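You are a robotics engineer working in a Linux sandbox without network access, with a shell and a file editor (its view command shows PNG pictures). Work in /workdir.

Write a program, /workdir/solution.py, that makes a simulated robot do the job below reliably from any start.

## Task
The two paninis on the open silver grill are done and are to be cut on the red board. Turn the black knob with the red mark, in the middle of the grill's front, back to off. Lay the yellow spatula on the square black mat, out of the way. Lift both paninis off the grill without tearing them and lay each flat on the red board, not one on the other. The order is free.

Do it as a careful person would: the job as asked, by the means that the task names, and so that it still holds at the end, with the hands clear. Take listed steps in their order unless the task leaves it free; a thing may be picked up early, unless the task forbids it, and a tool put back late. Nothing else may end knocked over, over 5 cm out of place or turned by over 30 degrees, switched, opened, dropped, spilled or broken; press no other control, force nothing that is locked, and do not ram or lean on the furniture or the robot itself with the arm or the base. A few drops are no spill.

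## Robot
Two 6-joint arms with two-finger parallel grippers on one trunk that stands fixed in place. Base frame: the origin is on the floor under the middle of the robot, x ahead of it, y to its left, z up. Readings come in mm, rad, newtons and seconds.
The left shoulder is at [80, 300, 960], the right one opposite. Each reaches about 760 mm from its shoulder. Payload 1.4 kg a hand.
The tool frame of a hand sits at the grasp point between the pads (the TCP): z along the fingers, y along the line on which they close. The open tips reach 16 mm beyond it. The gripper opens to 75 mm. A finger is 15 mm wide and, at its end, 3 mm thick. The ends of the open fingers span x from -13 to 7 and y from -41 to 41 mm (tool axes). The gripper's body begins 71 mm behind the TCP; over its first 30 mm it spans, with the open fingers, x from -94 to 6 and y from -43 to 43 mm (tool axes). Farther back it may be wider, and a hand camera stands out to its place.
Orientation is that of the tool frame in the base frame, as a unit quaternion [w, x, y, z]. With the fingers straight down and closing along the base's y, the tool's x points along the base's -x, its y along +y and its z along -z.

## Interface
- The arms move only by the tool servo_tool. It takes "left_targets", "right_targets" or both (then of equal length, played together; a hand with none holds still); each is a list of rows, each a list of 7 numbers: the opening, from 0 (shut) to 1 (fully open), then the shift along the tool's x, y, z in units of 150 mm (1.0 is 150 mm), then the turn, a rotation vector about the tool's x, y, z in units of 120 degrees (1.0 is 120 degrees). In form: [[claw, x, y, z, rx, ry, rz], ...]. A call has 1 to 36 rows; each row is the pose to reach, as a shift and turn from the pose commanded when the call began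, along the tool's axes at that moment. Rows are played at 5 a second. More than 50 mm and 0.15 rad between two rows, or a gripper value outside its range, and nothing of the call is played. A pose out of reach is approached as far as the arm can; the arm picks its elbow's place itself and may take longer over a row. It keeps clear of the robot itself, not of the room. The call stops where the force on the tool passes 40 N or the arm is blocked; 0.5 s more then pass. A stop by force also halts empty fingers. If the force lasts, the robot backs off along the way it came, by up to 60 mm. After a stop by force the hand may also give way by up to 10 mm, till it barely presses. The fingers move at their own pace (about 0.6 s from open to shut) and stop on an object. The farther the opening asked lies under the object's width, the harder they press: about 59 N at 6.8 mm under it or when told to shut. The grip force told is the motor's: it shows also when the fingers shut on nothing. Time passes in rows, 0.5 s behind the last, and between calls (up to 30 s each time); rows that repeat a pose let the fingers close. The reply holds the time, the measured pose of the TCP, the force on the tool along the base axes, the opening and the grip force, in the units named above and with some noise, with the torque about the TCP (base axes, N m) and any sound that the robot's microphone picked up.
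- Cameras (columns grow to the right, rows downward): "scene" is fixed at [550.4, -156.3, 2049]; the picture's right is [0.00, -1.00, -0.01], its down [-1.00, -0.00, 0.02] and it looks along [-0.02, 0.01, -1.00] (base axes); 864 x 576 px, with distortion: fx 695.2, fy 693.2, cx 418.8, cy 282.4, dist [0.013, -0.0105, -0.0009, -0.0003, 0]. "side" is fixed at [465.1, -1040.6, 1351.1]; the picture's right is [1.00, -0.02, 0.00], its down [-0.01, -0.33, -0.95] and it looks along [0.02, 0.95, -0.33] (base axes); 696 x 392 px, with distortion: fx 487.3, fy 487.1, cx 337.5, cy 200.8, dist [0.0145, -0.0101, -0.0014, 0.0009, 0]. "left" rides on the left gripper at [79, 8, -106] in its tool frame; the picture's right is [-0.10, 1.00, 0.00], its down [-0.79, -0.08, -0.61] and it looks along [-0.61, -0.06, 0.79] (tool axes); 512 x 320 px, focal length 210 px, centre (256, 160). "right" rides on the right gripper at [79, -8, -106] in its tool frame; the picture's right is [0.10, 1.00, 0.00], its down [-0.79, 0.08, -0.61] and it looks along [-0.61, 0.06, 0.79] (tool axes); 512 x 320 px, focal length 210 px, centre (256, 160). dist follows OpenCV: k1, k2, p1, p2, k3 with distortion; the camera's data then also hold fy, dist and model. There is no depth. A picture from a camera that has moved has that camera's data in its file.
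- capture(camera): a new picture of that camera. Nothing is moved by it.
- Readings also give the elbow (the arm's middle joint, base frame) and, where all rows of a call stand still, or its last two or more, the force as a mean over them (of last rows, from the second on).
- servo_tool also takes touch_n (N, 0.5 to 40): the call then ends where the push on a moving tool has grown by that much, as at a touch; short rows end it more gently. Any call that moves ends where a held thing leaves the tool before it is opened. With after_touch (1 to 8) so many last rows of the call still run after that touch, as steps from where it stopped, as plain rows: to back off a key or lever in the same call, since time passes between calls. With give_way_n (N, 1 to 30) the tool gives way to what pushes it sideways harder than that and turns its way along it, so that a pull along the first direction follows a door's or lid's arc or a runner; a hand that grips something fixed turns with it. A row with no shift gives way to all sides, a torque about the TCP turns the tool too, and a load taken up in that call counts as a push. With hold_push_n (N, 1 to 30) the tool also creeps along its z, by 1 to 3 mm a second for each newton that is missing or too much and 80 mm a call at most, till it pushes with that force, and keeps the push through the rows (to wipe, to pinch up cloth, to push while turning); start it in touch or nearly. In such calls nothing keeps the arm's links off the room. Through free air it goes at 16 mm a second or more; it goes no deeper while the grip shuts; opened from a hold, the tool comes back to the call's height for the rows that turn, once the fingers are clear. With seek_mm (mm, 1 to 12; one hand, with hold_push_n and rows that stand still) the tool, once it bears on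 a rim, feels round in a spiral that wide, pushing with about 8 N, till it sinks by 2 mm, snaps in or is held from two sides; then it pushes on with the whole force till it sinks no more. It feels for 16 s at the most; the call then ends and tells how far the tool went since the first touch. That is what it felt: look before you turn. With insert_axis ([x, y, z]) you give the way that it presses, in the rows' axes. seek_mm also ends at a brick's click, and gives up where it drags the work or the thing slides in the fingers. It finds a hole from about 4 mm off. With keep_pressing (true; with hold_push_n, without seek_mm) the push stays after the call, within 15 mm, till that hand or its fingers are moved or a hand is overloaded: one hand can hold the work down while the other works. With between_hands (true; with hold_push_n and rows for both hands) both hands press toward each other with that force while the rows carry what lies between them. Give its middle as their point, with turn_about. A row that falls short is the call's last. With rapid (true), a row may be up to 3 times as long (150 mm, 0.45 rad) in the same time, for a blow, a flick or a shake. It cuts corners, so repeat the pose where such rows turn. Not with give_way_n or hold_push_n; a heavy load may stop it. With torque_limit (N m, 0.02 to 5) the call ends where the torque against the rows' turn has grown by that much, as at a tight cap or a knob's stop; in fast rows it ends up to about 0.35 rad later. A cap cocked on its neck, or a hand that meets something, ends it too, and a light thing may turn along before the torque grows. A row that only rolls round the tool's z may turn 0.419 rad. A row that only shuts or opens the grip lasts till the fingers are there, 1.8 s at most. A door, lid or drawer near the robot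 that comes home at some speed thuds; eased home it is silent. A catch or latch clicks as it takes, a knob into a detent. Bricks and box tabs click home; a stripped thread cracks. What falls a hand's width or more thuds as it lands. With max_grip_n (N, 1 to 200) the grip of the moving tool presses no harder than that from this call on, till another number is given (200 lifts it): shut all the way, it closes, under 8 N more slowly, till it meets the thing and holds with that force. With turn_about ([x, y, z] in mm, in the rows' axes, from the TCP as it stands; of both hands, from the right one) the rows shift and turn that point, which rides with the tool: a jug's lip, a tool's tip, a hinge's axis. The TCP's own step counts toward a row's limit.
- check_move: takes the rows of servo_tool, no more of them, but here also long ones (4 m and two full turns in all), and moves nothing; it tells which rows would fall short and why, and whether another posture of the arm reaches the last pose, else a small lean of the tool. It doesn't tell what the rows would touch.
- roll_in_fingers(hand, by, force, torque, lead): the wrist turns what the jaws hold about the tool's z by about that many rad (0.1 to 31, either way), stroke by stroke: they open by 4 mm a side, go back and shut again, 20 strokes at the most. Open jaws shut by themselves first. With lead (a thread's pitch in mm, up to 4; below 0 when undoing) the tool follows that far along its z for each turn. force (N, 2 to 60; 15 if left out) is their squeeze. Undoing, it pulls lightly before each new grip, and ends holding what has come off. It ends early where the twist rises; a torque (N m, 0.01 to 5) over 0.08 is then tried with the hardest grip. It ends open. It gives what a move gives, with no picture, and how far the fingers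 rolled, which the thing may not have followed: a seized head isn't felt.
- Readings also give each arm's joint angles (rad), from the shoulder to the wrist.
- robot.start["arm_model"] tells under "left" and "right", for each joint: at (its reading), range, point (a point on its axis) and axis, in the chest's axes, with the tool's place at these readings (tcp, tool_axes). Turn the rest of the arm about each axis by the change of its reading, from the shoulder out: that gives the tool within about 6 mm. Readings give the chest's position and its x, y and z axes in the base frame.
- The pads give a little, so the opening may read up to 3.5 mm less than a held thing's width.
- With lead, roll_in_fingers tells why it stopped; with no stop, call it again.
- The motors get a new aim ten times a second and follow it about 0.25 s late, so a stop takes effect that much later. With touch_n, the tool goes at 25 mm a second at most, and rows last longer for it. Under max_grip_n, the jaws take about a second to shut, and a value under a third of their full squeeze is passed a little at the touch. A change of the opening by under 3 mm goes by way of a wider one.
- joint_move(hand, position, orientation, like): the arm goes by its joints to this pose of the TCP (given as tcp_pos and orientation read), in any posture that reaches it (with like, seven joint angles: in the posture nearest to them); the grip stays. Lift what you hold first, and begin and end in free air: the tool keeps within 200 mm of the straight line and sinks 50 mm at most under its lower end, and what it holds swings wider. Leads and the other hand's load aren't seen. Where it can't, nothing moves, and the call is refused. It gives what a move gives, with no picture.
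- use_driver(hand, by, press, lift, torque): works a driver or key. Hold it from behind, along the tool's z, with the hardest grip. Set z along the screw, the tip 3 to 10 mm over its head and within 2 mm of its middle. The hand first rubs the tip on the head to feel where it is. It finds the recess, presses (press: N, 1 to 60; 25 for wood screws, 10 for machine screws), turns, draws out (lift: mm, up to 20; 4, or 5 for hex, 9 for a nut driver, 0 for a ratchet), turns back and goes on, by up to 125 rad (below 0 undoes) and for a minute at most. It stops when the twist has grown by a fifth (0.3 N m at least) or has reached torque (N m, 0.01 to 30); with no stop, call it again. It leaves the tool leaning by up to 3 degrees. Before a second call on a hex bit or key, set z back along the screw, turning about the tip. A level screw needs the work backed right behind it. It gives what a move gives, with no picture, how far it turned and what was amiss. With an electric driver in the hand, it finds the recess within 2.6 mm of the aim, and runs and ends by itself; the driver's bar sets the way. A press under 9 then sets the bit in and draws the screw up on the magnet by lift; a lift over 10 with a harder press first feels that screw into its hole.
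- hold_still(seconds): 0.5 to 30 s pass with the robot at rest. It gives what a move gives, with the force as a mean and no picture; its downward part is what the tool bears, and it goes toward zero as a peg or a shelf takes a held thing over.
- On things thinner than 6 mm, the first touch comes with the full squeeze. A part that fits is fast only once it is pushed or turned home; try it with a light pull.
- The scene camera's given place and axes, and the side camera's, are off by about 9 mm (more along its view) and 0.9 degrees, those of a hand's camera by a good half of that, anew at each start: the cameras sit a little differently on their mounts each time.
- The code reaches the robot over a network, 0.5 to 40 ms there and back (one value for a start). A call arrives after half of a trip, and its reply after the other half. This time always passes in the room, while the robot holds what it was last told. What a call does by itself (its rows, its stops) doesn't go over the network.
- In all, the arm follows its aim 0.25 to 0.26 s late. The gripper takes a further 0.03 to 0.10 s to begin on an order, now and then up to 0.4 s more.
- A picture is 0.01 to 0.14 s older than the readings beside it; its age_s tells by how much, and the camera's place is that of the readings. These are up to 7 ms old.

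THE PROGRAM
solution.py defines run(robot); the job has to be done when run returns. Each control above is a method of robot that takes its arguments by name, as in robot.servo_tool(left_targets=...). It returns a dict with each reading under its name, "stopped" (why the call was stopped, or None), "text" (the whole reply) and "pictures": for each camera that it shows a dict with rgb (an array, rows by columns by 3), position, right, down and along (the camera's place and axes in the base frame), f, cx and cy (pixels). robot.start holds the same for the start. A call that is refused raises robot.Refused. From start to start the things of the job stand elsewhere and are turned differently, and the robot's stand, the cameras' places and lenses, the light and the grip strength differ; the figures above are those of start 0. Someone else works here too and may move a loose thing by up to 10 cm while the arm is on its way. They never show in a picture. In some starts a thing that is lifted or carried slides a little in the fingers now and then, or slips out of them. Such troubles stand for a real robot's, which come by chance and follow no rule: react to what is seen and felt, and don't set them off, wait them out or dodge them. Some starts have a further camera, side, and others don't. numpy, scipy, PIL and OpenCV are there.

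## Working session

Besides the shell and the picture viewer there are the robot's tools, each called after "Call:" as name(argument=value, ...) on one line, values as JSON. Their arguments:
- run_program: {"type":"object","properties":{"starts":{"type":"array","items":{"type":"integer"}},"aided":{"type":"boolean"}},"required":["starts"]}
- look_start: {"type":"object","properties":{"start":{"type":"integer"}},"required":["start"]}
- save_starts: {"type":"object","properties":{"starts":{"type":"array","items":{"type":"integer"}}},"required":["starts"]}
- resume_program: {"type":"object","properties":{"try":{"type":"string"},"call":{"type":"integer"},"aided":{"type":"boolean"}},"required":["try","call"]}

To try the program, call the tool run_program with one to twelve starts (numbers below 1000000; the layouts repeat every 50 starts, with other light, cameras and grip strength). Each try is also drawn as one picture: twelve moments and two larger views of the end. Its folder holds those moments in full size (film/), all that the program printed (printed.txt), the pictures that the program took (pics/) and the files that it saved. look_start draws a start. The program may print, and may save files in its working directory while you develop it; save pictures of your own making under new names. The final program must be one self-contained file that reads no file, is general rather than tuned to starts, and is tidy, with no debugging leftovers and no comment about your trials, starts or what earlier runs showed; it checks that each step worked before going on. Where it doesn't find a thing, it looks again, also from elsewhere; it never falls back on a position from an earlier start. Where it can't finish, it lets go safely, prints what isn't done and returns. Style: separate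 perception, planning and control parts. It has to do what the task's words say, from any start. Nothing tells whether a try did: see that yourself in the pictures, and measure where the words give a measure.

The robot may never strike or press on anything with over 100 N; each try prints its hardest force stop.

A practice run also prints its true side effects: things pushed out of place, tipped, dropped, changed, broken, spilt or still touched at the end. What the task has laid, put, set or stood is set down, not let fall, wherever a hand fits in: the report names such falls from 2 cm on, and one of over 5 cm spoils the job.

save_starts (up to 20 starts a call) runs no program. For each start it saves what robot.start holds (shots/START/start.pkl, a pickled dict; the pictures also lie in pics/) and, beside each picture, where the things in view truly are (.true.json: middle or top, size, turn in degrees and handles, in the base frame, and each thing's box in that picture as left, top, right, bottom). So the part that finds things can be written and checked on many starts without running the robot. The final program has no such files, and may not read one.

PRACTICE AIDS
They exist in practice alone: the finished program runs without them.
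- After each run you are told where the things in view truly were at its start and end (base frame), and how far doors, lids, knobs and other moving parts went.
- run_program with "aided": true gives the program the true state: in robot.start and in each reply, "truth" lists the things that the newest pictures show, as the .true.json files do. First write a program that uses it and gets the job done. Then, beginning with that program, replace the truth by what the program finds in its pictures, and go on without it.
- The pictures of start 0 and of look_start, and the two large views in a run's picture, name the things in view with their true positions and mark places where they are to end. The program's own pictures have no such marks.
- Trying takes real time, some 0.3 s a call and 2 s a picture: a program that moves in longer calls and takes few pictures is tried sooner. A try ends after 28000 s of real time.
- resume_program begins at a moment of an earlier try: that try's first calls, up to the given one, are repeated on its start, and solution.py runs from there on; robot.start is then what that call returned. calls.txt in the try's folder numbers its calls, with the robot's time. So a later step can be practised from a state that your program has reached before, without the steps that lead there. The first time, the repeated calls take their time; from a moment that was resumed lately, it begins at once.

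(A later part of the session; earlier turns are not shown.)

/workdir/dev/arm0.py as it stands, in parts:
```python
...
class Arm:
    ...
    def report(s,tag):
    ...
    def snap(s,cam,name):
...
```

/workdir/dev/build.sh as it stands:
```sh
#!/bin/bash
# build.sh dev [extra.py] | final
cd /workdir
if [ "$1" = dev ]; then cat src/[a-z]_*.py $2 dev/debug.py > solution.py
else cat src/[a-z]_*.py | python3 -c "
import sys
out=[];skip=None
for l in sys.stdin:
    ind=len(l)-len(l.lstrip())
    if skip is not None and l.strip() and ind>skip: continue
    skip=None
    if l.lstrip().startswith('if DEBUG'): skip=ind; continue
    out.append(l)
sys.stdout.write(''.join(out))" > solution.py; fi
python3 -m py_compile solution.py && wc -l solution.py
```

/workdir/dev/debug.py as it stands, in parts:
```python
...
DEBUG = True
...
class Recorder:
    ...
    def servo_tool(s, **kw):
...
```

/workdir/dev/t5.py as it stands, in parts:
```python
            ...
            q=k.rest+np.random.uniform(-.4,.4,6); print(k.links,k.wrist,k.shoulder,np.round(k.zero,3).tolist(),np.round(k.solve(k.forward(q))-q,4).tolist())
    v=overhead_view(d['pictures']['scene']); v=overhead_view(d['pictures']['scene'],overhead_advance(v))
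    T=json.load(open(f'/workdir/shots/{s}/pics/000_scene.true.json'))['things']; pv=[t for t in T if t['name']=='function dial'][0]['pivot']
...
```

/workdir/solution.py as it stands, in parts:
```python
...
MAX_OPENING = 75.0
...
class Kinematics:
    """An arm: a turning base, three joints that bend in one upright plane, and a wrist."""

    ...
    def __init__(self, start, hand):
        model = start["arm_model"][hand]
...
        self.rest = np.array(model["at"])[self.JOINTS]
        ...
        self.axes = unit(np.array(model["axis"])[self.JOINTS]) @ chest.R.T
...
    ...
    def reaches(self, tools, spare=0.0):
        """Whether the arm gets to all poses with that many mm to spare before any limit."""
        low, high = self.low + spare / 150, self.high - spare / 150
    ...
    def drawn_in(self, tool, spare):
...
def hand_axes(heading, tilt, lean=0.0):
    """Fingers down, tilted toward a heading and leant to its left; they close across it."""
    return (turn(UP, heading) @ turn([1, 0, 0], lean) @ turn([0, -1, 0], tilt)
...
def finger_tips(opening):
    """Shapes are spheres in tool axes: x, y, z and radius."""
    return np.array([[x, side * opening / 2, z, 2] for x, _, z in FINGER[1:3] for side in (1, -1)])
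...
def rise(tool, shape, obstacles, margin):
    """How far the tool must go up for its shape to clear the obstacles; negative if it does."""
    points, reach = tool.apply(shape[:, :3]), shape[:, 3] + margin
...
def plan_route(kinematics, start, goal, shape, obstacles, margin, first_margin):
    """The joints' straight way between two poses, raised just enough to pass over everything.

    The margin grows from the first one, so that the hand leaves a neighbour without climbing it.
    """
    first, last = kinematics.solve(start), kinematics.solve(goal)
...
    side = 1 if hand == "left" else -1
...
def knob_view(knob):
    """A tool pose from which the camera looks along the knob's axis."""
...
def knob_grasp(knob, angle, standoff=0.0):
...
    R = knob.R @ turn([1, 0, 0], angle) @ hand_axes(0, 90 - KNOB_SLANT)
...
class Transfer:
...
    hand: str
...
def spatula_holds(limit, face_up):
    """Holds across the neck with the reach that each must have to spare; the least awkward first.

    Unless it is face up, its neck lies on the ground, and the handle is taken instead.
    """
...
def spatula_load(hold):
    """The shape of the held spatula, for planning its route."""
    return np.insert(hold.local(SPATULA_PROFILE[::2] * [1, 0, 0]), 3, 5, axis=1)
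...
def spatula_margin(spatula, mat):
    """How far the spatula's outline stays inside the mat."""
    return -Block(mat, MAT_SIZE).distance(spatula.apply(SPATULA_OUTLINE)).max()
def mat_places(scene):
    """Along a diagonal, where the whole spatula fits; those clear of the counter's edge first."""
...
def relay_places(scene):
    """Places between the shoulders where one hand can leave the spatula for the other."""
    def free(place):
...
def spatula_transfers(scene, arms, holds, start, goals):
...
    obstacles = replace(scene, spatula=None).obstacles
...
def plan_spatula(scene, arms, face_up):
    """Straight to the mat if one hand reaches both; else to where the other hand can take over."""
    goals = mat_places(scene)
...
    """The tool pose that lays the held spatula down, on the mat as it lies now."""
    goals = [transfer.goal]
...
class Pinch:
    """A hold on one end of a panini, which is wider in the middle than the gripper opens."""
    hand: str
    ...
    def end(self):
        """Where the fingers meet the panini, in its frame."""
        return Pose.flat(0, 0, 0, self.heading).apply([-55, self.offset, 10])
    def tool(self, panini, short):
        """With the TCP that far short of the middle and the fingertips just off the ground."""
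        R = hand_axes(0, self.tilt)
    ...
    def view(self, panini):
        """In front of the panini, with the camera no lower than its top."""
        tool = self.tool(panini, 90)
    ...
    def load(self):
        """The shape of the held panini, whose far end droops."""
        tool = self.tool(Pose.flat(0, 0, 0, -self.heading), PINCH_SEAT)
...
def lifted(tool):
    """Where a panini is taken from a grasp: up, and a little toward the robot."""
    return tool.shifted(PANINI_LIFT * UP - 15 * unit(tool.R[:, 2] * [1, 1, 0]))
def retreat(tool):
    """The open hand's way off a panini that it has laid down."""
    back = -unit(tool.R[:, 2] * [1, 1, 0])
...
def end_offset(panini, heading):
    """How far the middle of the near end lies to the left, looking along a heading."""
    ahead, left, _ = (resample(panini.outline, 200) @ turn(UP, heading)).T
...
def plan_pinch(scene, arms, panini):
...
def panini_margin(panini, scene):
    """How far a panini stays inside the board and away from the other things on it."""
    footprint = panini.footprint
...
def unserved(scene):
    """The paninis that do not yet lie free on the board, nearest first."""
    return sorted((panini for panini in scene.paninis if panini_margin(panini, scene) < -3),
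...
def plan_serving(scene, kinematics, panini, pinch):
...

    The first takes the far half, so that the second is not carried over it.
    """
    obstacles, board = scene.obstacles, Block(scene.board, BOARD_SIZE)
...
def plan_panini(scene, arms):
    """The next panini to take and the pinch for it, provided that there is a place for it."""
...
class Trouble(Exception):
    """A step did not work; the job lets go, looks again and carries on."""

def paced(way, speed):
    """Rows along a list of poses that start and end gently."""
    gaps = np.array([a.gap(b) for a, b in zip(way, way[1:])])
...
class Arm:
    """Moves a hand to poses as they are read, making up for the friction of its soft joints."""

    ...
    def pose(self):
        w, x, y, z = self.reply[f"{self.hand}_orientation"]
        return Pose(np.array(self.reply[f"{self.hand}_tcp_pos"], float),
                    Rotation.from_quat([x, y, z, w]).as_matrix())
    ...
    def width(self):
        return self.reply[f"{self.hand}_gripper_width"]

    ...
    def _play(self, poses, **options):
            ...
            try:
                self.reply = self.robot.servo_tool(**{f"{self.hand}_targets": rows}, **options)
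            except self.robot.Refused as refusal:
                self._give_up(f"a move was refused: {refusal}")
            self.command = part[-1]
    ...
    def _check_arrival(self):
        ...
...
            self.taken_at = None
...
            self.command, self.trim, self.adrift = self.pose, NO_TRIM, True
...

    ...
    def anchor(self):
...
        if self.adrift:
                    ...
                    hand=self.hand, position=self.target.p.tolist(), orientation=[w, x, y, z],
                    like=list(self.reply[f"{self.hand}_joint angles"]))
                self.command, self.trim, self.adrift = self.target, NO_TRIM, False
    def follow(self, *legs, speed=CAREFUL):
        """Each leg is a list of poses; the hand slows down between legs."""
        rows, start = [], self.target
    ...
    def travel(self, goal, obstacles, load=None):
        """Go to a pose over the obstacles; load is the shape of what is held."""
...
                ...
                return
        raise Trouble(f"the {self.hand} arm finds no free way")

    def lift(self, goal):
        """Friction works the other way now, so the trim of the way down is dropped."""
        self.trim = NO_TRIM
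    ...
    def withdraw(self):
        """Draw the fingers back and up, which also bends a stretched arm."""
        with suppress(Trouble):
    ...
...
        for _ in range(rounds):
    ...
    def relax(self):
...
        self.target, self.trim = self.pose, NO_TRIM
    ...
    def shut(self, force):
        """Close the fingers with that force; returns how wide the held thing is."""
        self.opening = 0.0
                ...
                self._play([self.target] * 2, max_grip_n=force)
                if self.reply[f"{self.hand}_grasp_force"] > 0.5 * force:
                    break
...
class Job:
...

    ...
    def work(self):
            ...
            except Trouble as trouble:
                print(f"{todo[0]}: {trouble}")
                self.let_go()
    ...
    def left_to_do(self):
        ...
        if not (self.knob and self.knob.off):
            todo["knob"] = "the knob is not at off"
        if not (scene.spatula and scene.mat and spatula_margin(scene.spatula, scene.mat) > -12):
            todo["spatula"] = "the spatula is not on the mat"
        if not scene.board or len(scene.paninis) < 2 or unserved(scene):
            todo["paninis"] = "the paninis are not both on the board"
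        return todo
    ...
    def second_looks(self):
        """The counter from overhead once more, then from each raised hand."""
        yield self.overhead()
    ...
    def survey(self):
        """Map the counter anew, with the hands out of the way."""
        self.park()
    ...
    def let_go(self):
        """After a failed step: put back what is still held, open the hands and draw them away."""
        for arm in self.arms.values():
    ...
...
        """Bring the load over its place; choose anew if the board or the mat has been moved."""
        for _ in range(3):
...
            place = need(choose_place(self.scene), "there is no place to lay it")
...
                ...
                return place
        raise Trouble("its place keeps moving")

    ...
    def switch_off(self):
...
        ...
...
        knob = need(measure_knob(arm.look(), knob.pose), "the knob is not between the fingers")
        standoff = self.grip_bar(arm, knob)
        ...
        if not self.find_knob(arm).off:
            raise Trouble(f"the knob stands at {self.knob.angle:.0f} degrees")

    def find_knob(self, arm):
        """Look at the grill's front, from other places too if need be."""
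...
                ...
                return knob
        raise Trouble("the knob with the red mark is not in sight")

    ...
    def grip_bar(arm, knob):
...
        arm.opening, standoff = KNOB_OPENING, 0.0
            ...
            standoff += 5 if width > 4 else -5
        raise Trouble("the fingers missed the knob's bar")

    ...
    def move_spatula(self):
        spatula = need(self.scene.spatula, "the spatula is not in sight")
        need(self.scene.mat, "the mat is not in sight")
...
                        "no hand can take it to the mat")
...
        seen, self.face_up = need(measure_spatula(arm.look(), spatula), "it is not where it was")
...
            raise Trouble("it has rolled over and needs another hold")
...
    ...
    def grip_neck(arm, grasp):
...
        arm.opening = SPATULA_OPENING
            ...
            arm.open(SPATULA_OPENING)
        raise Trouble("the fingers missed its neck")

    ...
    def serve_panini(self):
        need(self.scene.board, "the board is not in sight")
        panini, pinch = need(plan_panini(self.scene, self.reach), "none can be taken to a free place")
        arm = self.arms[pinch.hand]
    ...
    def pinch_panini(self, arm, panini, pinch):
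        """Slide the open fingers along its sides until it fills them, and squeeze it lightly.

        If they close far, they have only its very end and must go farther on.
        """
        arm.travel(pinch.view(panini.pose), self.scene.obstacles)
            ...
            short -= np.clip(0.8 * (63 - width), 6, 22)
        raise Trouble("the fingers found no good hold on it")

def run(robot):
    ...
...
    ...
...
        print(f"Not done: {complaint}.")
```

```bash
cd /workdir; cat > src/d_plan.py <<'E'


# ======================================================================================
# Planning: reach, room and routes
# ======================================================================================

class Kinematics:
    """An arm: a turning base, three joints that bend in one upright plane, and a wrist."""

    JOINTS = [0, 1, 3, 4, 5, 6]

    def __init__(self, start, hand):
        model = start["arm_model"][hand]
        chest = Pose(np.array(start["chest position"]), np.array(start["chest axes"]).T)
        self.rest = np.array(model["at"])[self.JOINTS]
        self.low, self.high = np.array(model["range"])[self.JOINTS].T
        self.points = chest.apply(model["point"])[self.JOINTS]
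        self.axes = unit(np.array(model["axis"])[self.JOINTS]) @ chest.R.T
        tool_axes = rot(rotvec(np.array(model["tool_axes"]).T))
        self.tool = chest @ Pose(np.array(model["tcp"]), tool_axes)
        base, shoulder, elbow, forearm, bend, roll = self.points
        self.base = base
        self.shoulder = np.array([np.linalg.norm((shoulder - base)[:2]), shoulder[2]])
        self.wrist = np.r_[self.tool.local(roll)[:2], self.tool.local(bend)[2]]
        corners = [shoulder, elbow, forearm, self.tool.apply(self.wrist)]
        self.links = np.linalg.norm(np.diff(corners, axis=0), axis=1)
        self.sense = np.sign(self._angles(self.forward(self.rest + 0.01)) - self._angles(self.tool))
        self.zero = self.rest - self.sense * self._angles(self.tool)

    def _angles(self, tool):
        upper, fore, last = self.links
        fingers = tool.R[:, 2]
        x, y, z = tool.apply(self.wrist) - self.base * [1, 1, 0]
        out, side = unit(np.array([[x, y, 0], [-y, x, 0]]))
        pitch = np.pi - np.arctan2(fingers @ out, -fingers[2])
        ahead, up = [np.hypot(x, y) - last * np.sin(pitch), z - last * np.cos(pitch)] - self.shoulder
        cosine = (ahead ** 2 + up ** 2 - upper ** 2 - fore ** 2) / (2 * upper * fore)
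        bend = np.arccos(np.clip(cosine, -1, 1))
        lean = np.arctan2(ahead, up) - np.arctan2(fore * np.sin(bend), upper + fore * np.cos(bend))
        pin = (out * np.cos(pitch) - UP * np.sin(pitch)) @ tool.R
        return np.array([np.arctan2(y, x), lean, bend, pitch - lean - bend,
                         np.arccos(np.clip(fingers @ side, -1, 1)), np.arctan2(-pin[1], pin[0])])

    def solve(self, tool):
        return self.sense * self._angles(tool) + self.zero

    def forward(self, angles):
        tool = self.tool
        for point, axis, change in reversed(list(zip(self.points, self.axes, angles - self.rest))):
            R = rot(axis * change)
            tool = Pose(point - R @ point, R) @ tool
        return tool

    def reaches(self, tools, spare=0.0):
        """Whether the arm gets to all poses with that many mm to spare before any limit."""
        low, high = self.low + spare / 150, self.high - spare / 150
        low[2] = self.zero[2] + 2 * np.arccos(1 - (spare + 0.5) / self.links[:2].sum())
        return all(np.all((low < angles) & (angles < high)) for angles in map(self.solve, tools))

    def drawn_in(self, tool, spare):
        """The pose itself or, if that stretches the arm too far, one nearer to the shoulder."""
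        inward = unit((self.base - tool.p) * [1, 1, 0])
        poses = (tool.shifted(step * inward) for step in range(0, 90, 3))
        return next((pose for pose in poses if self.reaches([pose], spare)), tool)


def hand_axes(heading, tilt, lean=0.0):
    """Fingers down, tilted toward a heading and leant to its left; they close across it."""
    return (turn(UP, heading) @ turn([1, 0, 0], lean) @ turn([0, -1, 0], tilt)
            @ np.diag([-1.0, 1.0, -1.0]))


def finger_tips(opening):
    """Shapes are spheres in tool axes: x, y, z and radius."""
    return np.array([[x, side * opening / 2, z, 2] for x, _, z in FINGER[1:3] for side in (1, -1)])


def hand_body(hand, opening=MAX_OPENING):
    fingers = np.array([[6, 10, -15, 2], [6, 24, -55, 2], [-58, 24, -62, 2]])
    flanks = np.vstack([fingers + [0, opening / 2, 0, 0], [-94, 43, -71, 2], [0, 38, -100, 6]])
    camera = np.r_[CAMERA + [0, 8 if hand == "left" else -8, 0], 15]
    return np.vstack([flanks, flanks * [1, -1, 1, 1], camera, [40, 0, -106, 8], [-44, 0, -166, 50]])


def rise(tool, shape, obstacles, margin):
    """How far the tool must go up for its shape to clear the obstacles; negative if it does."""
    points, reach = tool.apply(shape[:, :3]), shape[:, 3] + margin
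    lowest = points[:, 2] - reach
    return max(np.where(block.distance(points) < reach, block.top.p[2] - lowest, -np.inf).max()
               for block in obstacles)


def plan_route(kinematics, start, goal, shape, obstacles, margin, first_margin):
    """The joints' straight way between two poses, raised just enough to pass over everything.

    The margin grows from the first one, so that the hand leaves a neighbour without climbing it.
    """
    first, last = kinematics.solve(start), kinematics.solve(goal)
    count = 3 + int(np.abs(last - first).max() / 0.02)
    way = [kinematics.forward(angles) for angles in np.linspace(first, last, count)]
    places = np.array([tool.p for tool in way])
    travelled = np.r_[0, np.cumsum(np.linalg.norm(np.diff(places[:, :2], axis=0), axis=1) + 2)]
    margins = np.minimum(margin, first_margin + 0.3 * travelled)
    rises = [max(rise(tool, shape, obstacles, room), 0) for tool, room in zip(way, margins)]
    heights = (places[:, 2] + rises - 1.2 * np.abs(travelled[:, None] - travelled)).max(axis=1)
    route = [kinematics.drawn_in(tool.at_height(z), 10) for tool, z in zip(way, heights)]
    raised = [tool for tool, extra in zip(route, heights - places[:, 2]) if extra > 1]
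    return route + [goal] if kinematics.reaches(raised, 4) else None


def home_pose(hand):
    """Beside the robot, clear of the counter and of the overhead camera's view of it."""
    side = 1 if hand == "left" else -1
    return Pose(np.array([270.0, side * 500.0, 1060.0]), hand_axes(side * 20, 15))


# Raised poses, rolled so that the hand's camera looks down on each third of the counter.
LOOKOUTS = [(hand, Pose(np.array([x, y, 1190.0]), hand_axes(0, 42) @ turn(UP, roll)))
            for hand, x, y, roll in (("right", 460, -460, 130), ("right", 390, -220, -125),
                                     ("left", 390, 230, 125))]


# ======================================================================================
# Planning: the knob
# ======================================================================================

def knob_view(knob):
    """A tool pose from which the camera looks along the knob's axis."""
    return Pose(knob.apply([-80, 0, 0]), knob.R @ hand_axes(0, 50))


def knob_grasp(knob, angle, standoff=0.0):
    """The pads on both flanks of the bar, which stands at that angle from off."""
    R = knob.R @ turn([1, 0, 0], angle) @ hand_axes(0, 90 - KNOB_SLANT)
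    return Pose(knob.apply([-KNOB_TIP_GAP - standoff, 0, 0]) - R @ [-2, 0, 14], R)


# ======================================================================================
# Planning: the spatula
# ======================================================================================

@dataclass(frozen=True)
class Transfer:
    """Which hand takes the spatula, how it holds it in the spatula's frame, and where it goes."""
    hand: str
    hold: Pose
    goal: Pose
    onto_mat: bool = True


def spatula_holds(limit, face_up):
    """Holds across the neck with the reach that each must have to spare; the least awkward first.

    Unless it is face up, its neck lies on the ground, and the handle is taken instead.
    """
    tilt_costs, spare_costs = {0: 0, 15: 4.5, 30: 9, 45: 40}, {40: 0, 28: 8.4, 16: 16.8, 8: 40}
    options = itertools.product((0, 180), tilt_costs, range(-42, 43, 7), spare_costs)
    rated = [(tilt_costs[tilt] + abs(lean) + spare_costs[spare], hand_axes(heading, tilt, lean), spare)
             for heading, tilt, lean, spare in options]
    spot, floor = (SPATULA_NECK, 1) if face_up else (SPATULA_HANDLE, -5)
    holds = []
    for awkwardness, R, spare in sorted(rated, key=lambda option: option[0]):
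        if awkwardness <= limit:
            hold = Pose(spot - R @ [-2, 0, 5], R).advanced(6)
            lowest = hold.apply(finger_tips(SPATULA_OPENING)[:, :3])[:, 2].min()
            holds.append((hold.advanced(min(lowest - floor, 0) / -R[2, 2]), spare))
    return holds


def spatula_load(hold):
    """The shape of the held spatula, for planning its route."""
    return np.insert(hold.local(SPATULA_PROFILE[::2] * [1, 0, 0]), 3, 5, axis=1)


def spatula_view(tool):
    return tool.advanced(-45).shifted(25 * UP)


def spatula_margin(spatula, mat):
    """How far the spatula's outline stays inside the mat."""
    return -Block(mat, MAT_SIZE).distance(spatula.apply(SPATULA_OUTLINE)).max()


def mat_places(scene):
    """Along a diagonal, where the whole spatula fits; those clear of the counter's edge first."""
    places = [scene.rested(scene.mat @ Pose.flat(0, 0, 0, corner + skew) @ Pose.flat(-12, 0, 0, 0))
              for skew, corner in itertools.product((0, 8, -8), (45, 135, 225, 315))]
    return sorted(places, key=lambda place: COUNTER.distance(place.apply(SPATULA_FEET)).max() > 0)


def relay_places(scene):
    """Places between the shoulders where one hand can leave the spatula for the other."""
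    def free(place):
        outline = place.apply(SPATULA_OUTLINE)
        touched = place.apply([*SPATULA_FEET, SPATULA_NECK])
        return (COUNTER.distance(outline).max() < -5
                and all(np.abs(block.distance(touched)).min() > 25 for block in scene.surfaces)
                and all(panini.block.distance(outline).min() > 30 for panini in scene.paninis))

    spots = sorted(itertools.product(range(420, 541, 30), range(-60, 121, 30)),
                   key=lambda spot: np.hypot(spot[0] - 480, spot[1] - 20))
    places = (Pose.flat(x, y, 0, yaw) for x, y in spots for yaw in range(0, 360, 20))
    return [scene.rested(place) for place in places if free(place)]


def spatula_transfers(scene, arms, holds, start, goals):
    """Every way in which one of the arms can bring the spatula from a start to a goal."""
    obstacles = replace(scene, spatula=None).obstacles

    def possible(hand, tool, spare):
        way = [spatula_view(tool), tool.shifted(SPATULA_LIFT * UP), tool.advanced(-35), tool]
        body = hand_body(hand, SPATULA_OPENING)
        return (arms[hand].reaches(way, spare)
                and all(rise(pose, body, obstacles, 4 + spare / 5) < 0 for pose in way))

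    for (hold, spare), hand in itertools.product(holds, arms):
        if possible(hand, start @ hold, spare):
            for goal in goals:
                if possible(hand, goal @ hold, spare):
                    yield Transfer(hand, hold, goal)


def plan_spatula(scene, arms, face_up):
    """Straight to the mat if one hand reaches both; else to where the other hand can take over."""
    goals = mat_places(scene)

    def direct(limit):
        holds = spatula_holds(limit, face_up)
        yield from spatula_transfers(scene, arms, holds, scene.spatula, goals)

    def relayed(limit):
        holds = spatula_holds(limit, face_up)
        for transfer in spatula_transfers(scene, arms, holds, scene.spatula, relay_places(scene)):
            other = {hand: arms[hand] for hand in arms if hand != transfer.hand}
            if any(spatula_transfers(scene, other, holds, transfer.goal, goals)):
                yield replace(transfer, onto_mat=False)

    ways = direct(42), relayed(30), relayed(42), direct(70), relayed(70), relayed(125)
    return next(itertools.chain(*ways), None)


def plan_laying(scene, kinematics, transfer):
    """The tool pose that lays the held spatula down, on the mat as it lies now."""
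    goals = [transfer.goal]
    if transfer.onto_mat and spatula_margin(transfer.goal, scene.mat) < 0:
        goals = mat_places(scene) + relay_places(scene)
    for tool in (goal @ transfer.hold for goal in goals):
        if kinematics.reaches([tool.shifted(SPATULA_HOVER * UP)], 5):
            return tool
    return None


# ======================================================================================
# Planning: the paninis
# ======================================================================================

@dataclass(frozen=True)
class Pinch:
    """A hold on one end of a panini, which is wider in the middle than the gripper opens."""
    hand: str
    heading: float          # from the panini's length axis
    tilt: float
    offset: float           # to the left, so that both fingers pass the blunt end

    @property
    def end(self):
        """Where the fingers meet the panini, in its frame."""
        return Pose.flat(0, 0, 0, self.heading).apply([-55, self.offset, 10])

    def tool(self, panini, short):
        """With the TCP that far short of the middle and the fingertips just off the ground."""
        R = hand_axes(0, self.tilt)
        place = np.array([-short, self.offset, PINCH_TIP_GAP - (R @ FINGER[2])[2]])
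        return panini @ Pose.flat(0, 0, 0, self.heading) @ Pose(place, R)

    def view(self, panini):
        """In front of the panini, with the camera no lower than its top."""
        tool = self.tool(panini, 90)
        return tool.shifted(max(25, panini.p[2] + PANINI_THICKNESS - tool.apply(CAMERA)[2]) * UP)

    @property
    def load(self):
        """The shape of the held panini, whose far end droops."""
        tool = self.tool(Pose.flat(0, 0, 0, -self.heading), PINCH_SEAT)
        centres = tool.local([[-45, 0, 18], [5, 24, 0], [5, -24, 0], [50, 0, -16]])
        return np.insert(centres, 3, 20, axis=1)


def lifted(tool):
    """Where a panini is taken from a grasp: up, and a little toward the robot."""
    return tool.shifted(PANINI_LIFT * UP - 15 * unit(tool.R[:, 2] * [1, 1, 0]))


def retreat(tool):
    """The open hand's way off a panini that it has laid down."""
    back = -unit(tool.R[:, 2] * [1, 1, 0])
    return [tool.shifted(15 * UP + 25 * back), tool.shifted(65 * UP + 40 * back)]


def end_offset(panini, heading):
    """How far the middle of the near end lies to the left, looking along a heading."""
    ahead, left, _ = (resample(panini.outline, 200) @ turn(UP, heading)).T
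    end = left[ahead < ahead.min() + 16]
    return float(end.min() + end.max()) / 2


def plan_pinch(scene, arms, panini):
    """The straightest hold with the most reach to spare for which the hand has room."""
    def awkwardness(option):
        skew, tilt, spare = option
        return 0.07 * skew ** 2 + abs(tilt - 46) - 2.5 * spare

    obstacles = scene.without(panini).obstacles
    options = itertools.product(range(-30, 31, 5), range(20, 76, 5), (12, 8, 4))
    for skew, tilt, spare in sorted(options, key=awkwardness):
        for heading, hand in itertools.product((skew, 180 + skew), arms):
            pinch = Pinch(hand, heading, tilt, end_offset(panini, heading))
            grasp = pinch.tool(panini.pose, PINCH_PUSH)
            way, body = [pinch.view(panini.pose), pinch.tool(panini.pose, 75), grasp], hand_body(hand)
            if (arms[hand].reaches(way + [lifted(grasp)], spare)
                    and all(rise(tool, body, obstacles, 2 + 0.6 * spare) < 0 for tool in way)):
                return pinch
    return None


def panini_margin(panini, scene):
    """How far a panini stays inside the board and away from the other things on it."""
    footprint = panini.footprint
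    others = [block for block in scene.without(panini).obstacles if block.top.p[2] > BOARD_Z]
    return min([-Block(scene.board, BOARD_SIZE).distance(footprint).max()]
               + [block.distance(footprint).min() - ELBOW_ROOM for block in others])


def unserved(scene):
    """The paninis that do not yet lie free on the board, nearest first."""
    return sorted((panini for panini in scene.paninis if panini_margin(panini, scene) < -3),
                  key=lambda panini: panini.pose.gap(scene.board)[0])


def plan_serving(scene, kinematics, panini, pinch):
    """The tool pose that lays the held panini on a free part of the board.

    The first takes the far half, so that the second is not carried over it.
    """
    obstacles, board = scene.obstacles, Block(scene.board, BOARD_SIZE)
    empty = all(board.distance(other.footprint).min() > 0 for other in scene.paninis)
    wish = scene.board.p + ([65, 20, 0] if empty else [-75, -15, 0])

    def cost(place):
        margin = panini_margin(replace(panini, pose=place), scene)
        awkwardness = np.linalg.norm(place.p - wish) + abs(wrap(place.yaw + pinch.heading + 30))
        return 0.1 * awkwardness - min(margin, 40) if margin > 8 else np.inf

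    spots = list(itertools.product(range(-130, 131, 10), range(-70, 71, 10), [0]))[::2]
    places = [Pose.flat(*spot, heading - pinch.heading)
              for spot in scene.board.apply(spots) for heading in range(-90, 91, 15)]
    tilts = sorted(range(25, 61, 5), key=lambda tilt: abs(tilt - pinch.tilt - 1))[:5]
    for price, place in sorted(zip(map(cost, places), places), key=lambda pair: pair[0]):
        if price == np.inf:
            break
        for tool in (replace(pinch, tilt=tilt).tool(place, PINCH_SEAT) for tilt in tilts):
            if (kinematics.reaches([tool, tool.shifted(60 * UP)], 15)
                    and kinematics.reaches(retreat(tool), 8)
                    and rise(tool, hand_body(pinch.hand), obstacles, 12) < 0):
                return tool
    return None


def plan_panini(scene, arms):
    """The next panini to take and the pinch for it, provided that there is a place for it."""
    choices = [arms] + [{hand: arms[hand]} for hand in arms]
    for panini, hands in itertools.product(unserved(scene), choices):
        pinch = plan_pinch(scene, hands, panini)
        if pinch and plan_serving(scene.without(panini), arms[pinch.hand], panini, pinch):
            return panini, pinch
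    return None
E
cat > src/e_arm.py <<'E'


# ======================================================================================
# Control: one arm
# ======================================================================================

FAST, CAREFUL, SLOW = 1.0, 0.55, 0.2        # shares of the longest step that a row may take
ROW_LIMITS = np.array([47.0, 8.0])          # mm and degrees
ROWS_PER_CALL = 36
NO_TRIM = Pose(np.zeros(3), np.eye(3))


class Trouble(Exception):
    """A step did not work; the job lets go, looks again and carries on."""


def paced(way, speed):
    """Rows along a list of poses that start and end gently."""
    gaps = np.array([a.gap(b) for a, b in zip(way, way[1:])])
    effort = np.r_[0, np.cumsum((gaps / ROW_LIMITS).max(axis=1) / speed + 1e-6)]
    t = np.linspace(0, 1, int(1.4 * effort[-1]) + 2)[1:]
    eased = t - 0.4 * np.sin(2 * np.pi * t) / (2 * np.pi)
    marks = np.interp(eased * effort[-1], effort, range(len(way)))
    legs = np.minimum(marks.astype(int), len(way) - 2)
    return [way[leg].toward(way[leg + 1], mark - leg) for leg, mark in zip(legs, marks)]


class Arm:
    """Moves a hand to poses as they are read, making up for the friction of its soft joints."""

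    def __init__(self, robot, hand):
        self.robot, self.hand, self.reply = robot, hand, robot.start
        self.kinematics = Kinematics(robot.start, hand)
        self.camera = HandCamera(robot.start["pictures"][hand], self.pose, self.width)
        self.home = home_pose(hand)
        self.opening = MAX_OPENING      # asked of the fingers from the next move on
        self.taken_at = None            # where the hand took what it holds
        self.target = self.pose         # where the hand should be
        self.command = self.pose        # what the robot was last told
        self.trim = NO_TRIM             # from the one to the other
        self.adrift = False             # whether the command is only known roughly

    @property
    def pose(self):
        w, x, y, z = self.reply[f"{self.hand}_orientation"]
        return Pose(np.array(self.reply[f"{self.hand}_tcp_pos"], float),
                    Rotation.from_quat([x, y, z, w]).as_matrix())

    @property
    def width(self):
        return self.reply[f"{self.hand}_gripper_width"]

    @property
    def holding(self):
        return self.taken_at is not None and self.width > 6

    @property
    def parked(self):
        return self.target.gap(self.home)[0] < 30

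    def _row(self, command):
        step = self.command.inverse() @ command
        return [self.opening / MAX_OPENING, *step.p / 150, *rotvec(step.R) / np.radians(120)]

    def _play(self, poses, **options):
        commands = [Pose(pose.p + self.trim.p, self.trim.R @ pose.R) for pose in poses]
        lead_in = int(np.max(self.command.gap(commands[0]) / ROW_LIMITS))
        shares = np.arange(1, lead_in + 1) / (lead_in + 1)
        commands[:0] = [self.command.toward(commands[0], share) for share in shares]
        self.target = poses[-1]
        for first in range(0, len(commands), ROWS_PER_CALL):
            part = commands[first:first + ROWS_PER_CALL]
            rows = np.array([self._row(command) for command in part]).tolist()
            try:
                self.reply = self.robot.servo_tool(**{f"{self.hand}_targets": rows}, **options)
            except self.robot.Refused as refusal:
                self._give_up(f"a move was refused: {refusal}")
            self.command = part[-1]
            if DEBUG: self.report(len(rows))
            self._check_arrival()

    def _check_arrival(self):
        stopped = self.reply["stopped"] or ""
        aim = Pose(self.command.p - self.trim.p, self.trim.R.T @ self.command.R)
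        distance, angle = self.pose.gap(aim)
        if "left the tool" in stopped:
            self.taken_at = None
        if stopped or "out of reach" in self.reply["text"]:
            self.command, self.trim, self.adrift = self.pose, NO_TRIM, True
        if stopped or distance > 35 or angle > 12:
            self._give_up(stopped or f"the {self.hand} hand fell short of its aim")

    def _give_up(self, reason):
        self.target, self.trim = self.pose, NO_TRIM
        raise Trouble(reason)

    def anchor(self):
        """After a move that was cut short, tell the robot anew where the hand belongs."""
        if self.adrift:
            x, y, z, w = Rotation.from_matrix(self.target.R).as_quat().tolist()
            with suppress(self.robot.Refused):
                self.reply = self.robot.joint_move(
                    hand=self.hand, position=self.target.p.tolist(), orientation=[w, x, y, z],
                    like=list(self.reply[f"{self.hand}_joint angles"]))
                self.command, self.trim, self.adrift = self.target, NO_TRIM, False
                if DEBUG: self.report(0)

    def follow(self, *legs, speed=CAREFUL):
        """Each leg is a list of poses; the hand slows down between legs."""
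        rows, start = [], self.target
        for leg in legs:
            rows += paced([start] + leg, speed)
            start = leg[-1]
        self._play(rows)

    def move(self, *goals, speed=CAREFUL):
        self.follow(*[[goal] for goal in goals], speed=speed)

    def travel(self, goal, obstacles, load=None):
        """Go to a pose over the obstacles; load is the shape of what is held."""
        shape = np.vstack([hand_body(self.hand), finger_tips(MAX_OPENING)])
        margins, speed = ((25, 25), (12, 12)), FAST
        if load is not None:
            shape, margins, speed = np.vstack([shape, load]), ((25, 5), (15, 5), (5, 5)), CAREFUL
        for pair in margins:
            if route := plan_route(self.kinematics, self.target, goal, shape, obstacles, *pair):
                self.trim = NO_TRIM
                self.follow(route, speed=speed)
                return
        raise Trouble(f"the {self.hand} arm finds no free way")

    def lift(self, goal):
        """Friction works the other way now, so the trim of the way down is dropped."""
        self.trim = NO_TRIM
        self.move(self.kinematics.drawn_in(goal, 16), speed=SLOW)

    def withdraw(self):
        """Draw the fingers back and up, which also bends a stretched arm."""
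        with suppress(Trouble):
            self.move(self.kinematics.drawn_in(self.target.advanced(-35).shifted(20 * UP), 25))

    def settle(self, tolerance, rounds=2):
        """Shift the command until the reading matches the target, in mm and in degrees."""
        for _ in range(rounds):
            if max(self.pose.gap(self.target)) < tolerance:
                return
            shift = np.clip(self.target.p - self.pose.p, -12, 12)
            spin = np.clip(rotvec(self.target.R @ self.pose.R.T), -0.05, 0.05)
            self.trim = Pose(np.clip(self.trim.p + shift, -22, 22), rot(spin) @ self.trim.R)
            self._play([self.target])

    def relax(self):
        """Aim at where the hand is, so that it no longer leans on what it touches."""
        self.target, self.trim = self.pose, NO_TRIM
        self._play([self.target])

    def shut(self, force):
        """Close the fingers with that force; returns how wide the held thing is."""
        self.opening = 0.0
        for _ in range(3):
            with suppress(Trouble):
                self._play([self.target] * 2, max_grip_n=force)
                if self.reply[f"{self.hand}_grasp_force"] > 0.5 * force:
                    break
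        self.taken_at = self.pose
        return self.width

    def open(self, opening=MAX_OPENING):
        self.opening, self.taken_at = opening, None
        self._play([self.target])

    def look(self):
        picture = self.robot.capture(camera=self.hand)["pictures"][self.hand]
        return self.camera.view(picture, self.pose, self.width)
E
cat > src/f_job.py <<'E'


# ======================================================================================
# Control: the job
# ======================================================================================

def need(found, complaint):
    if found is None:
        raise Trouble(complaint)
    return found


class Job:
    """Looks at the counter, does the next step that is still open, and looks again."""

    ATTEMPTS = {"knob": 4, "spatula": 10, "paninis": 9}

    def __init__(self, robot):
        self.robot = robot
        self.arms = {hand: Arm(robot, hand) for hand in ("right", "left")}
        self.reach = {hand: arm.kinematics for hand, arm in self.arms.items()}
        self.advance = overhead_advance(overhead_view(robot.start["pictures"]["scene"]))
        self.drift = np.zeros(3)        # the overhead camera's error, as measured at the knob
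        self.scene = read_scene(Scene(), self.overhead(robot.start))
        self.knob = None
        self.face_up = True             # the spatula, as a hand last saw it

    def work(self):
        steps = {"knob": self.switch_off, "spatula": self.move_spatula, "paninis": self.serve_panini}
        attempts = Counter()
        if not self.scene.complete:
            self.survey()
        while todo := [name for name in self.left_to_do() if attempts[name] < self.ATTEMPTS[name]]:
            attempts[todo[0]] += 1
            try:
                steps[todo[0]]()
            except Trouble as trouble:
                print(f"{todo[0]}: {trouble}")
                self.let_go()
            self.survey()

    def left_to_do(self):
        scene, todo = self.scene, {}
        if not (self.knob and self.knob.off):
            todo["knob"] = "the knob is not at off"
        if not (scene.spatula and scene.mat and spatula_margin(scene.spatula, scene.mat) > -12):
            todo["spatula"] = "the spatula is not on the mat"
        if not scene.board or len(scene.paninis) < 2 or unserved(scene):
            todo["paninis"] = "the paninis are not both on the board"
        return todo

    # Looking and keeping safe ----------------------------------------------------------

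    def overhead(self, reply=None):
        reply = reply or self.robot.capture(camera="scene")
        view = overhead_view(reply["pictures"]["scene"], self.advance)
        view.pose = view.pose.shifted(self.drift)
        return view

    def second_looks(self):
        """The counter from overhead once more, then from each raised hand."""
        yield self.overhead()
        for hand, lookout in LOOKOUTS:
            with suppress(Trouble):
                self.arms[hand].travel(lookout, self.scene.obstacles)
                yield self.arms[hand].look()
            self.park()

    def survey(self):
        """Map the counter anew, with the hands out of the way."""
        self.park()
        scene = read_scene(Scene(), self.overhead())
        scene = replace(scene, plate=scene.plate or self.scene.plate)
        looks = self.second_looks()
        while not scene.complete and (view := next(looks, None)):
            scene = read_scene(scene, view)
        self.scene = scene
        self.park()
        if DEBUG: self.tell()

    def park(self):
        for arm in self.arms.values():
            for _ in range(3):
                if arm.parked:
                    arm.anchor()
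                    break
                try:
                    arm.travel(arm.home, self.scene.obstacles)
                except Trouble:
                    arm.withdraw()

    def let_go(self):
        """After a failed step: put back what is still held, open the hands and draw them away."""
        for arm in self.arms.values():
            if arm.holding:
                with suppress(Trouble):
                    if arm.target.gap(arm.taken_at)[0] > 60:
                        z = max(arm.taken_at.p[2] + PANINI_LIFT, arm.target.p[2])
                        arm.move(arm.target.at_height(z), arm.taken_at.at_height(z))
                    arm.move(arm.taken_at, speed=SLOW)
            if not arm.parked:
                with suppress(Trouble):
                    arm.open(KNOB_OPENING if arm.width < 13 else MAX_OPENING)
                arm.withdraw()
            arm.opening = MAX_OPENING

    def carry(self, arm, load, choose_place, hover):
        """Bring the load over its place; choose anew if the board or the mat has been moved."""
        for _ in range(3):
            if not arm.holding:
                raise Trouble("it has slipped out of the fingers")
            place = need(choose_place(self.scene), "there is no place to lay it")
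            arm.travel(place.shifted(hover * UP), self.scene.obstacles, load)
            before = self.scene
            self.scene = follow_surfaces(before, self.overhead())
            if self.scene is before and arm.holding:
                arm.settle(4)
                return place
        raise Trouble("its place keeps moving")

    # The knob --------------------------------------------------------------------------

    def switch_off(self):
        plate = need(self.scene.plate, "the grill is not in sight")
        arm = min(self.arms.values(), key=lambda arm: arm.home.gap(plate)[0])
        knob = self.find_knob(arm)
        if knob.off:
            return
        arm.opening = 50.0
        arm.travel(knob_grasp(knob.pose, knob.angle, 25), [COUNTER])
        arm.settle(2.5, rounds=3)
        knob = need(measure_knob(arm.look(), knob.pose), "the knob is not between the fingers")
        standoff = self.grip_bar(arm, knob)
        angles = np.linspace(knob.angle, -2.0, 20)
        arm.follow([knob_grasp(knob.pose, angle, standoff) for angle in angles])
        arm.relax()
        arm.target = arm.target.shifted(-5 * knob.pose.R[:, 0])
        arm.open(KNOB_OPENING)
        arm.move(arm.target.shifted(-25 * knob.pose.R[:, 0]))
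        arm.opening = MAX_OPENING
        if not self.find_knob(arm).off:
            raise Trouble(f"the knob stands at {self.knob.angle:.0f} degrees")

    def find_knob(self, arm):
        """Look at the grill's front, from other places too if need be."""
        guess = self.knob.pose if self.knob else knob_pose(self.scene.plate)
        for shift in ([0, 0, 0], [-40, 20, 10], [-40, -20, 10]):
            arm.travel(knob_view(guess).shifted(shift), self.scene.obstacles)
            knob = measure_knob(arm.look(), guess, (0,) if self.knob else (-30, -15, 0, 15, 30))
            if knob and (knob.lit or self.knob):
                if not self.knob:
                    self.drift = (knob.pose.p - guess.p) * [1, 1, 0]
                self.knob = knob
                return knob
        raise Trouble("the knob with the red mark is not in sight")

    @staticmethod
    def grip_bar(arm, knob):
        """The fingers' gap tells whether they hold the bar, its broad foot or nothing."""
        arm.opening, standoff = KNOB_OPENING, 0.0
        arm.move(knob_grasp(knob.pose, knob.angle, 18), speed=SLOW)
        for _ in range(3):
            arm.move(knob_grasp(knob.pose, knob.angle, standoff), speed=SLOW)
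            arm.settle(2.5)
            if DEBUG: arm.snap()
            width = arm.shut(KNOB_GRIP)
            if 4 < width < 13:
                return standoff
            arm.open(KNOB_OPENING)
            standoff += 5 if width > 4 else -5
        raise Trouble("the fingers missed the knob's bar")

    # The spatula -----------------------------------------------------------------------

    def move_spatula(self):
        spatula = need(self.scene.spatula, "the spatula is not in sight")
        need(self.scene.mat, "the mat is not in sight")
        planned_face_up = self.face_up
        transfer = need(plan_spatula(self.scene, self.reach, planned_face_up),
                        "no hand can take it to the mat")
        arm = self.arms[transfer.hand]
        arm.travel(spatula_view(spatula @ transfer.hold), self.scene.obstacles)
        seen, self.face_up = need(measure_spatula(arm.look(), spatula), "it is not where it was")
        if planned_face_up and not self.face_up:
            raise Trouble("it has rolled over and needs another hold")
        self.grip_neck(arm, seen @ transfer.hold)
        transfer = replace(transfer, hold=transfer.hold.at_height(arm.pose.p[2] - spatula.p[2]))
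        arm.lift(arm.target.shifted(SPATULA_LIFT * UP))
        self.scene = replace(self.scene, spatula=None)
        choose_place = partial(plan_laying, kinematics=arm.kinematics, transfer=transfer)
        place = self.carry(arm, spatula_load(transfer.hold), choose_place, SPATULA_HOVER)
        arm.move(place.shifted(-7 * UP), speed=SLOW)
        arm.open(SPATULA_OPENING)
        arm.move(place.shifted(SPATULA_LIFT * UP))
        arm.opening = MAX_OPENING
        self.scene = replace(self.scene, spatula=place @ transfer.hold.inverse())

    @staticmethod
    def grip_neck(arm, grasp):
        """Fingers that get no lower stand on the ground; those that close on nothing are too high."""
        arm.opening = SPATULA_OPENING
        arm.move(grasp.advanced(-35))
        arm.settle(3)
        for deeper in (0, 6):
            arm.move(grasp.advanced(deeper), speed=SLOW)
            arm.settle(4, rounds=1)
            if arm.pose.p[2] > arm.target.p[2] + 4:
                arm.relax()
            if DEBUG: arm.snap()
            if 6 < arm.shut(SPATULA_GRIP) < 34:
                return
            arm.open(SPATULA_OPENING)
        raise Trouble("the fingers missed its neck")

    # The paninis -----------------------------------------------------------------------

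    def serve_panini(self):
        need(self.scene.board, "the board is not in sight")
        panini, pinch = need(plan_panini(self.scene, self.reach), "none can be taken to a free place")
        if DEBUG: print("PINCH", pinch, panini.pose.p, panini.pose.yaw)
        arm = self.arms[pinch.hand]
        self.pinch_panini(arm, panini, pinch)
        height = arm.pose.p[2] - pinch.tool(panini.pose, 0).p[2]
        arm.lift(lifted(arm.target))
        if DEBUG: arm.snap()
        self.scene = self.scene.without(panini)
        choose_place = partial(plan_serving, kinematics=arm.kinematics, panini=panini, pinch=pinch)
        place = self.carry(arm, pinch.load, choose_place, PANINI_LIFT).shifted(height * UP)
        if DEBUG: arm.snap()
        arm.move(place.shifted(-9 * UP), speed=SLOW)
        if DEBUG: arm.snap()
        arm.open()
        arm.move(*retreat(place))

    def pinch_panini(self, arm, panini, pinch):
        """Slide the open fingers along its sides until it fills them, and squeeze it lightly.

        If they close far, they have only its very end and must go farther on.
        """
        arm.travel(pinch.view(panini.pose), self.scene.obstacles)
        lying = need(measure_panini(arm.look(), panini, pinch.end), "it is not where it was")
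        arm.move(pinch.tool(lying, 84))
        arm.settle(2.5)
        if DEBUG: arm.snap()
        arm.move(pinch.tool(lying, 70), speed=SLOW)
        arm.settle(2)
        short = PINCH_PUSH
        for retry, least_width in enumerate((56, 54, 52, 48)):
            grasp = pinch.tool(lying, short).shifted(-1.5 * retry * UP)
            arm.move(arm.kinematics.drawn_in(grasp, 3), speed=SLOW)
            arm.settle(3, rounds=1)
            if DEBUG: arm.snap()
            width = arm.shut(PANINI_TOUCH)
            if least_width < width < 72 and arm.shut(PANINI_GRIP) > 38:
                return
            arm.open()
            short -= np.clip(0.8 * (63 - width), 6, 22)
        raise Trouble("the fingers found no good hold on it")


def run(robot):
    job = Job(robot)
    try:
        job.work()
    except Exception as error:      # whatever it is, the hands must end empty and clear
        print(f"Giving up: {error!r}")
        if DEBUG: print(traceback.format_exc())
        job.let_go()
        job.park()
    for complaint in job.left_to_do().values():
        print(f"Not done: {complaint}.")
E
cat >> dev/debug.py <<'E'
Arm.snap = lambda s: s.robot.capture(camera=s.hand)
E
dev/build.sh final; awk 'length>100 {print FNR": "length": "$0}' solution.py; grep -ln "laid_spatula\|panini_block\|spatula_place\|find_paninis\|find_spatula\|rectangle\|depth_inside" dev/*.py | tr '\n' ' '; cat dev/t28.py dev/t5.py
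```

```text
1491 solution.py
718: 101:         ahead, up = [np.hypot(x, y) - last * np.sin(pitch), z - last * np.cos(pitch)] - self.shoulder
840: 103:     rated = [(tilt_costs[tilt] + abs(lean) + spare_costs[spare], hand_axes(heading, tilt, lean), spare)
1001: 102:             way, body = [pinch.view(panini.pose), pinch.tool(panini.pose, 75), grasp], hand_body(hand)
1259: 101:         steps = {"knob": self.switch_off, "spatula": self.move_spatula, "paninis": self.serve_panini}
1428: 102:         """Fingers that get no lower stand on the ground; those that close on nothing are too high."""
1446: 102:         panini, pinch = need(plan_panini(self.scene, self.reach), "none can be taken to a free place")
dev/e11.py dev/e5.py dev/e9.py dev/r.py dev/t1.py dev/t11.py dev/t16.py dev/t21.py dev/t24.py dev/t25.py dev/t29.py dev/t31.py dev/t32.py dev/t34.py dev/t4.py dev/t5.py from lib import *
import sys
def truth(s):
    t=json.load(open(f'/workdir/shots/{s}/pics/000_scene.true.json'))
    return t if isinstance(t,list) else t.get('things',t)
def one(s):
    d=load(s); pic=d['pictures']['scene']
    v=overhead_view(pic,overhead_advance(overhead_view(pic)))
    sc=read_scene(Scene(),v); T=truth(s)
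    def tr(n): return [t for t in T if t['name']==n and ('centre' in t)]
    out=[f'{s:3d}']
    B=np.array([550,tr('high heat spatula')[0]['centre'][1]+1,921]) if tr('high heat spatula') else None
    off=sc.board.p-B if sc.board is not None and B is not None else np.zeros(3)
    out.append(f'off {off[:2].round()}')
    def cmp(name,pose,per):
        if pose is None: return name+' NONE'
        t=tr(name)
        if not t: return name[:5]+' ?'
        t=min(t,key=lambda t:np.linalg.norm(pose.p[:2]-t['centre'][:2]))
        e=(pose.p-off-t['centre'])[:2]
        return f"{name[-5:]} {e.round()} {wrap(pose.yaw-t.get('yaw',0),per):.0f}"+(' <<<<' if np.linalg.norm(e)>14 else '')
    out+= [cmp('table mat',sc.mat,90),cmp('high heat spatula',sc.spatula,180)]
    out.append('plate '+(str((sc.plate.p-off-B-[90,-340,0])[:2].round()) if sc.plate else 'NONE'))
    out+=[cmp('panini',p.pose,360)[:22] for p in sc.paninis]
    if not sc.complete: out.append('INCOMPLETE <<<<')
    return ' | '.join(out)
if __name__=='__main__':
    from multiprocessing import Pool
    cv2.setNumThreads(1)
    with Pool(2) as p:
        for l in p.map(one,[s for s in range(int(sys.argv[1]),int(sys.argv[2])) if s%50<40]): print(l)
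exec(open('lib.py').read())
def quat(q): return Rotation.from_quat([q[1],q[2],q[3],q[0]]).as_matrix()
def desc(tool,k): 
    z=tool.R[:,2]; return f"{tool.p} q={np.round(k.solve(tool),2).tolist()}"
for s in range(int(sys.argv[1]),int(sys.argv[2])):
    d=load(s); arms={h:Kinematics(d,h) for h in ('right','left')}
    if s==0:
        for h,k in arms.items():
            q=k.rest+np.random.uniform(-.4,.4,6); print(k.links,k.wrist,k.shoulder,np.round(k.zero,3).tolist(),np.round(k.solve(k.forward(q))-q,4).tolist())
    v=overhead_view(d['pictures']['scene']); v=overhead_view(d['pictures']['scene'],overhead_advance(v))
    T=json.load(open(f'/workdir/shots/{s}/pics/000_scene.true.json'))['things']; pv=[t for t in T if t['name']=='function dial'][0]['pivot']
    e=(np.array(pv)-knob_pose(find_plate(v)).p)*[1,1,0]; v.pose=v.pose.shifted(e)
    sc=Scene(find_plate(v),find_board(v),find_mat(v,find_plate(v))); sc=replace(sc,spatula=find_spatula(v,sc.support),paninis=tuple(sorted(find_paninis(v,sc.support),key=lambda p:-p.pose.p[1])))
    K=knob_pose(sc.plate); way=[knob_view(K)]+[knob_grasp(K,a,o) for a in (85,40,-12) for o in (0,30)]
    print(s,'knob',arms['right'].reaches(way,5),round(rise(knob_grasp(K,-10),hand_body('right'),[COUNTER],0)),end=' ')
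    t=time.time(); 
    for i in range(2):
        tr=plan_spatula(sc,arms,sys.argv[-1]!="down")
        if not tr: print('NONE',end=' '); break
        z=tr.hold.R[:,2]; print(tr.hand[0],max(sp for sp in range(0,80,4) if arms[tr.hand].reaches([spatula_view(p@tr.hold) for p in (sc.spatula,tr.goal)],sp)),f"t{np.degrees(np.arcsin(abs(z[0]))):.0f} l{np.degrees(np.arcsin(abs(tr.hold.R[2,1]))):.0f}",tr.goal.p.round(),round(tr.goal.yaw),end=' | ')
        sc=replace(sc,spatula=tr.goal)
        if spatula_margin(tr.goal,sc.mat)>0: break
    print(f'{time.time()-t:.1f}s',end=' ');t=time.time()
    for p in sc.paninis*(len(sys.argv)>3):
        pi=plan_pinch(sc,arms,p)
        if not pi: print('NOPINCH',end=' '); continue
        sc=sc.without(p); tool=plan_serving(sc,arms[pi.hand],p,pi)
        hd=np.degrees(np.arctan2(tool.R[1,2],tool.R[0,2])); c=tool.p+42*turn(UP,hd)[:,0]
        q=replace(p,pose=Pose.flat(c[0],c[1],921,hd-pi.heading)); sc=replace(sc,paninis=sc.paninis+(q,))
        print(pi.heading,pi.tilt,(q.pose.p-sc.board.p)[:2].round(),round(hd),round(np.degrees(np.arccos(-tool.R[2,2]))),round(panini_margin(q,sc)),end=' | ')
    print(f'{time.time()-t:.1f}s')
```

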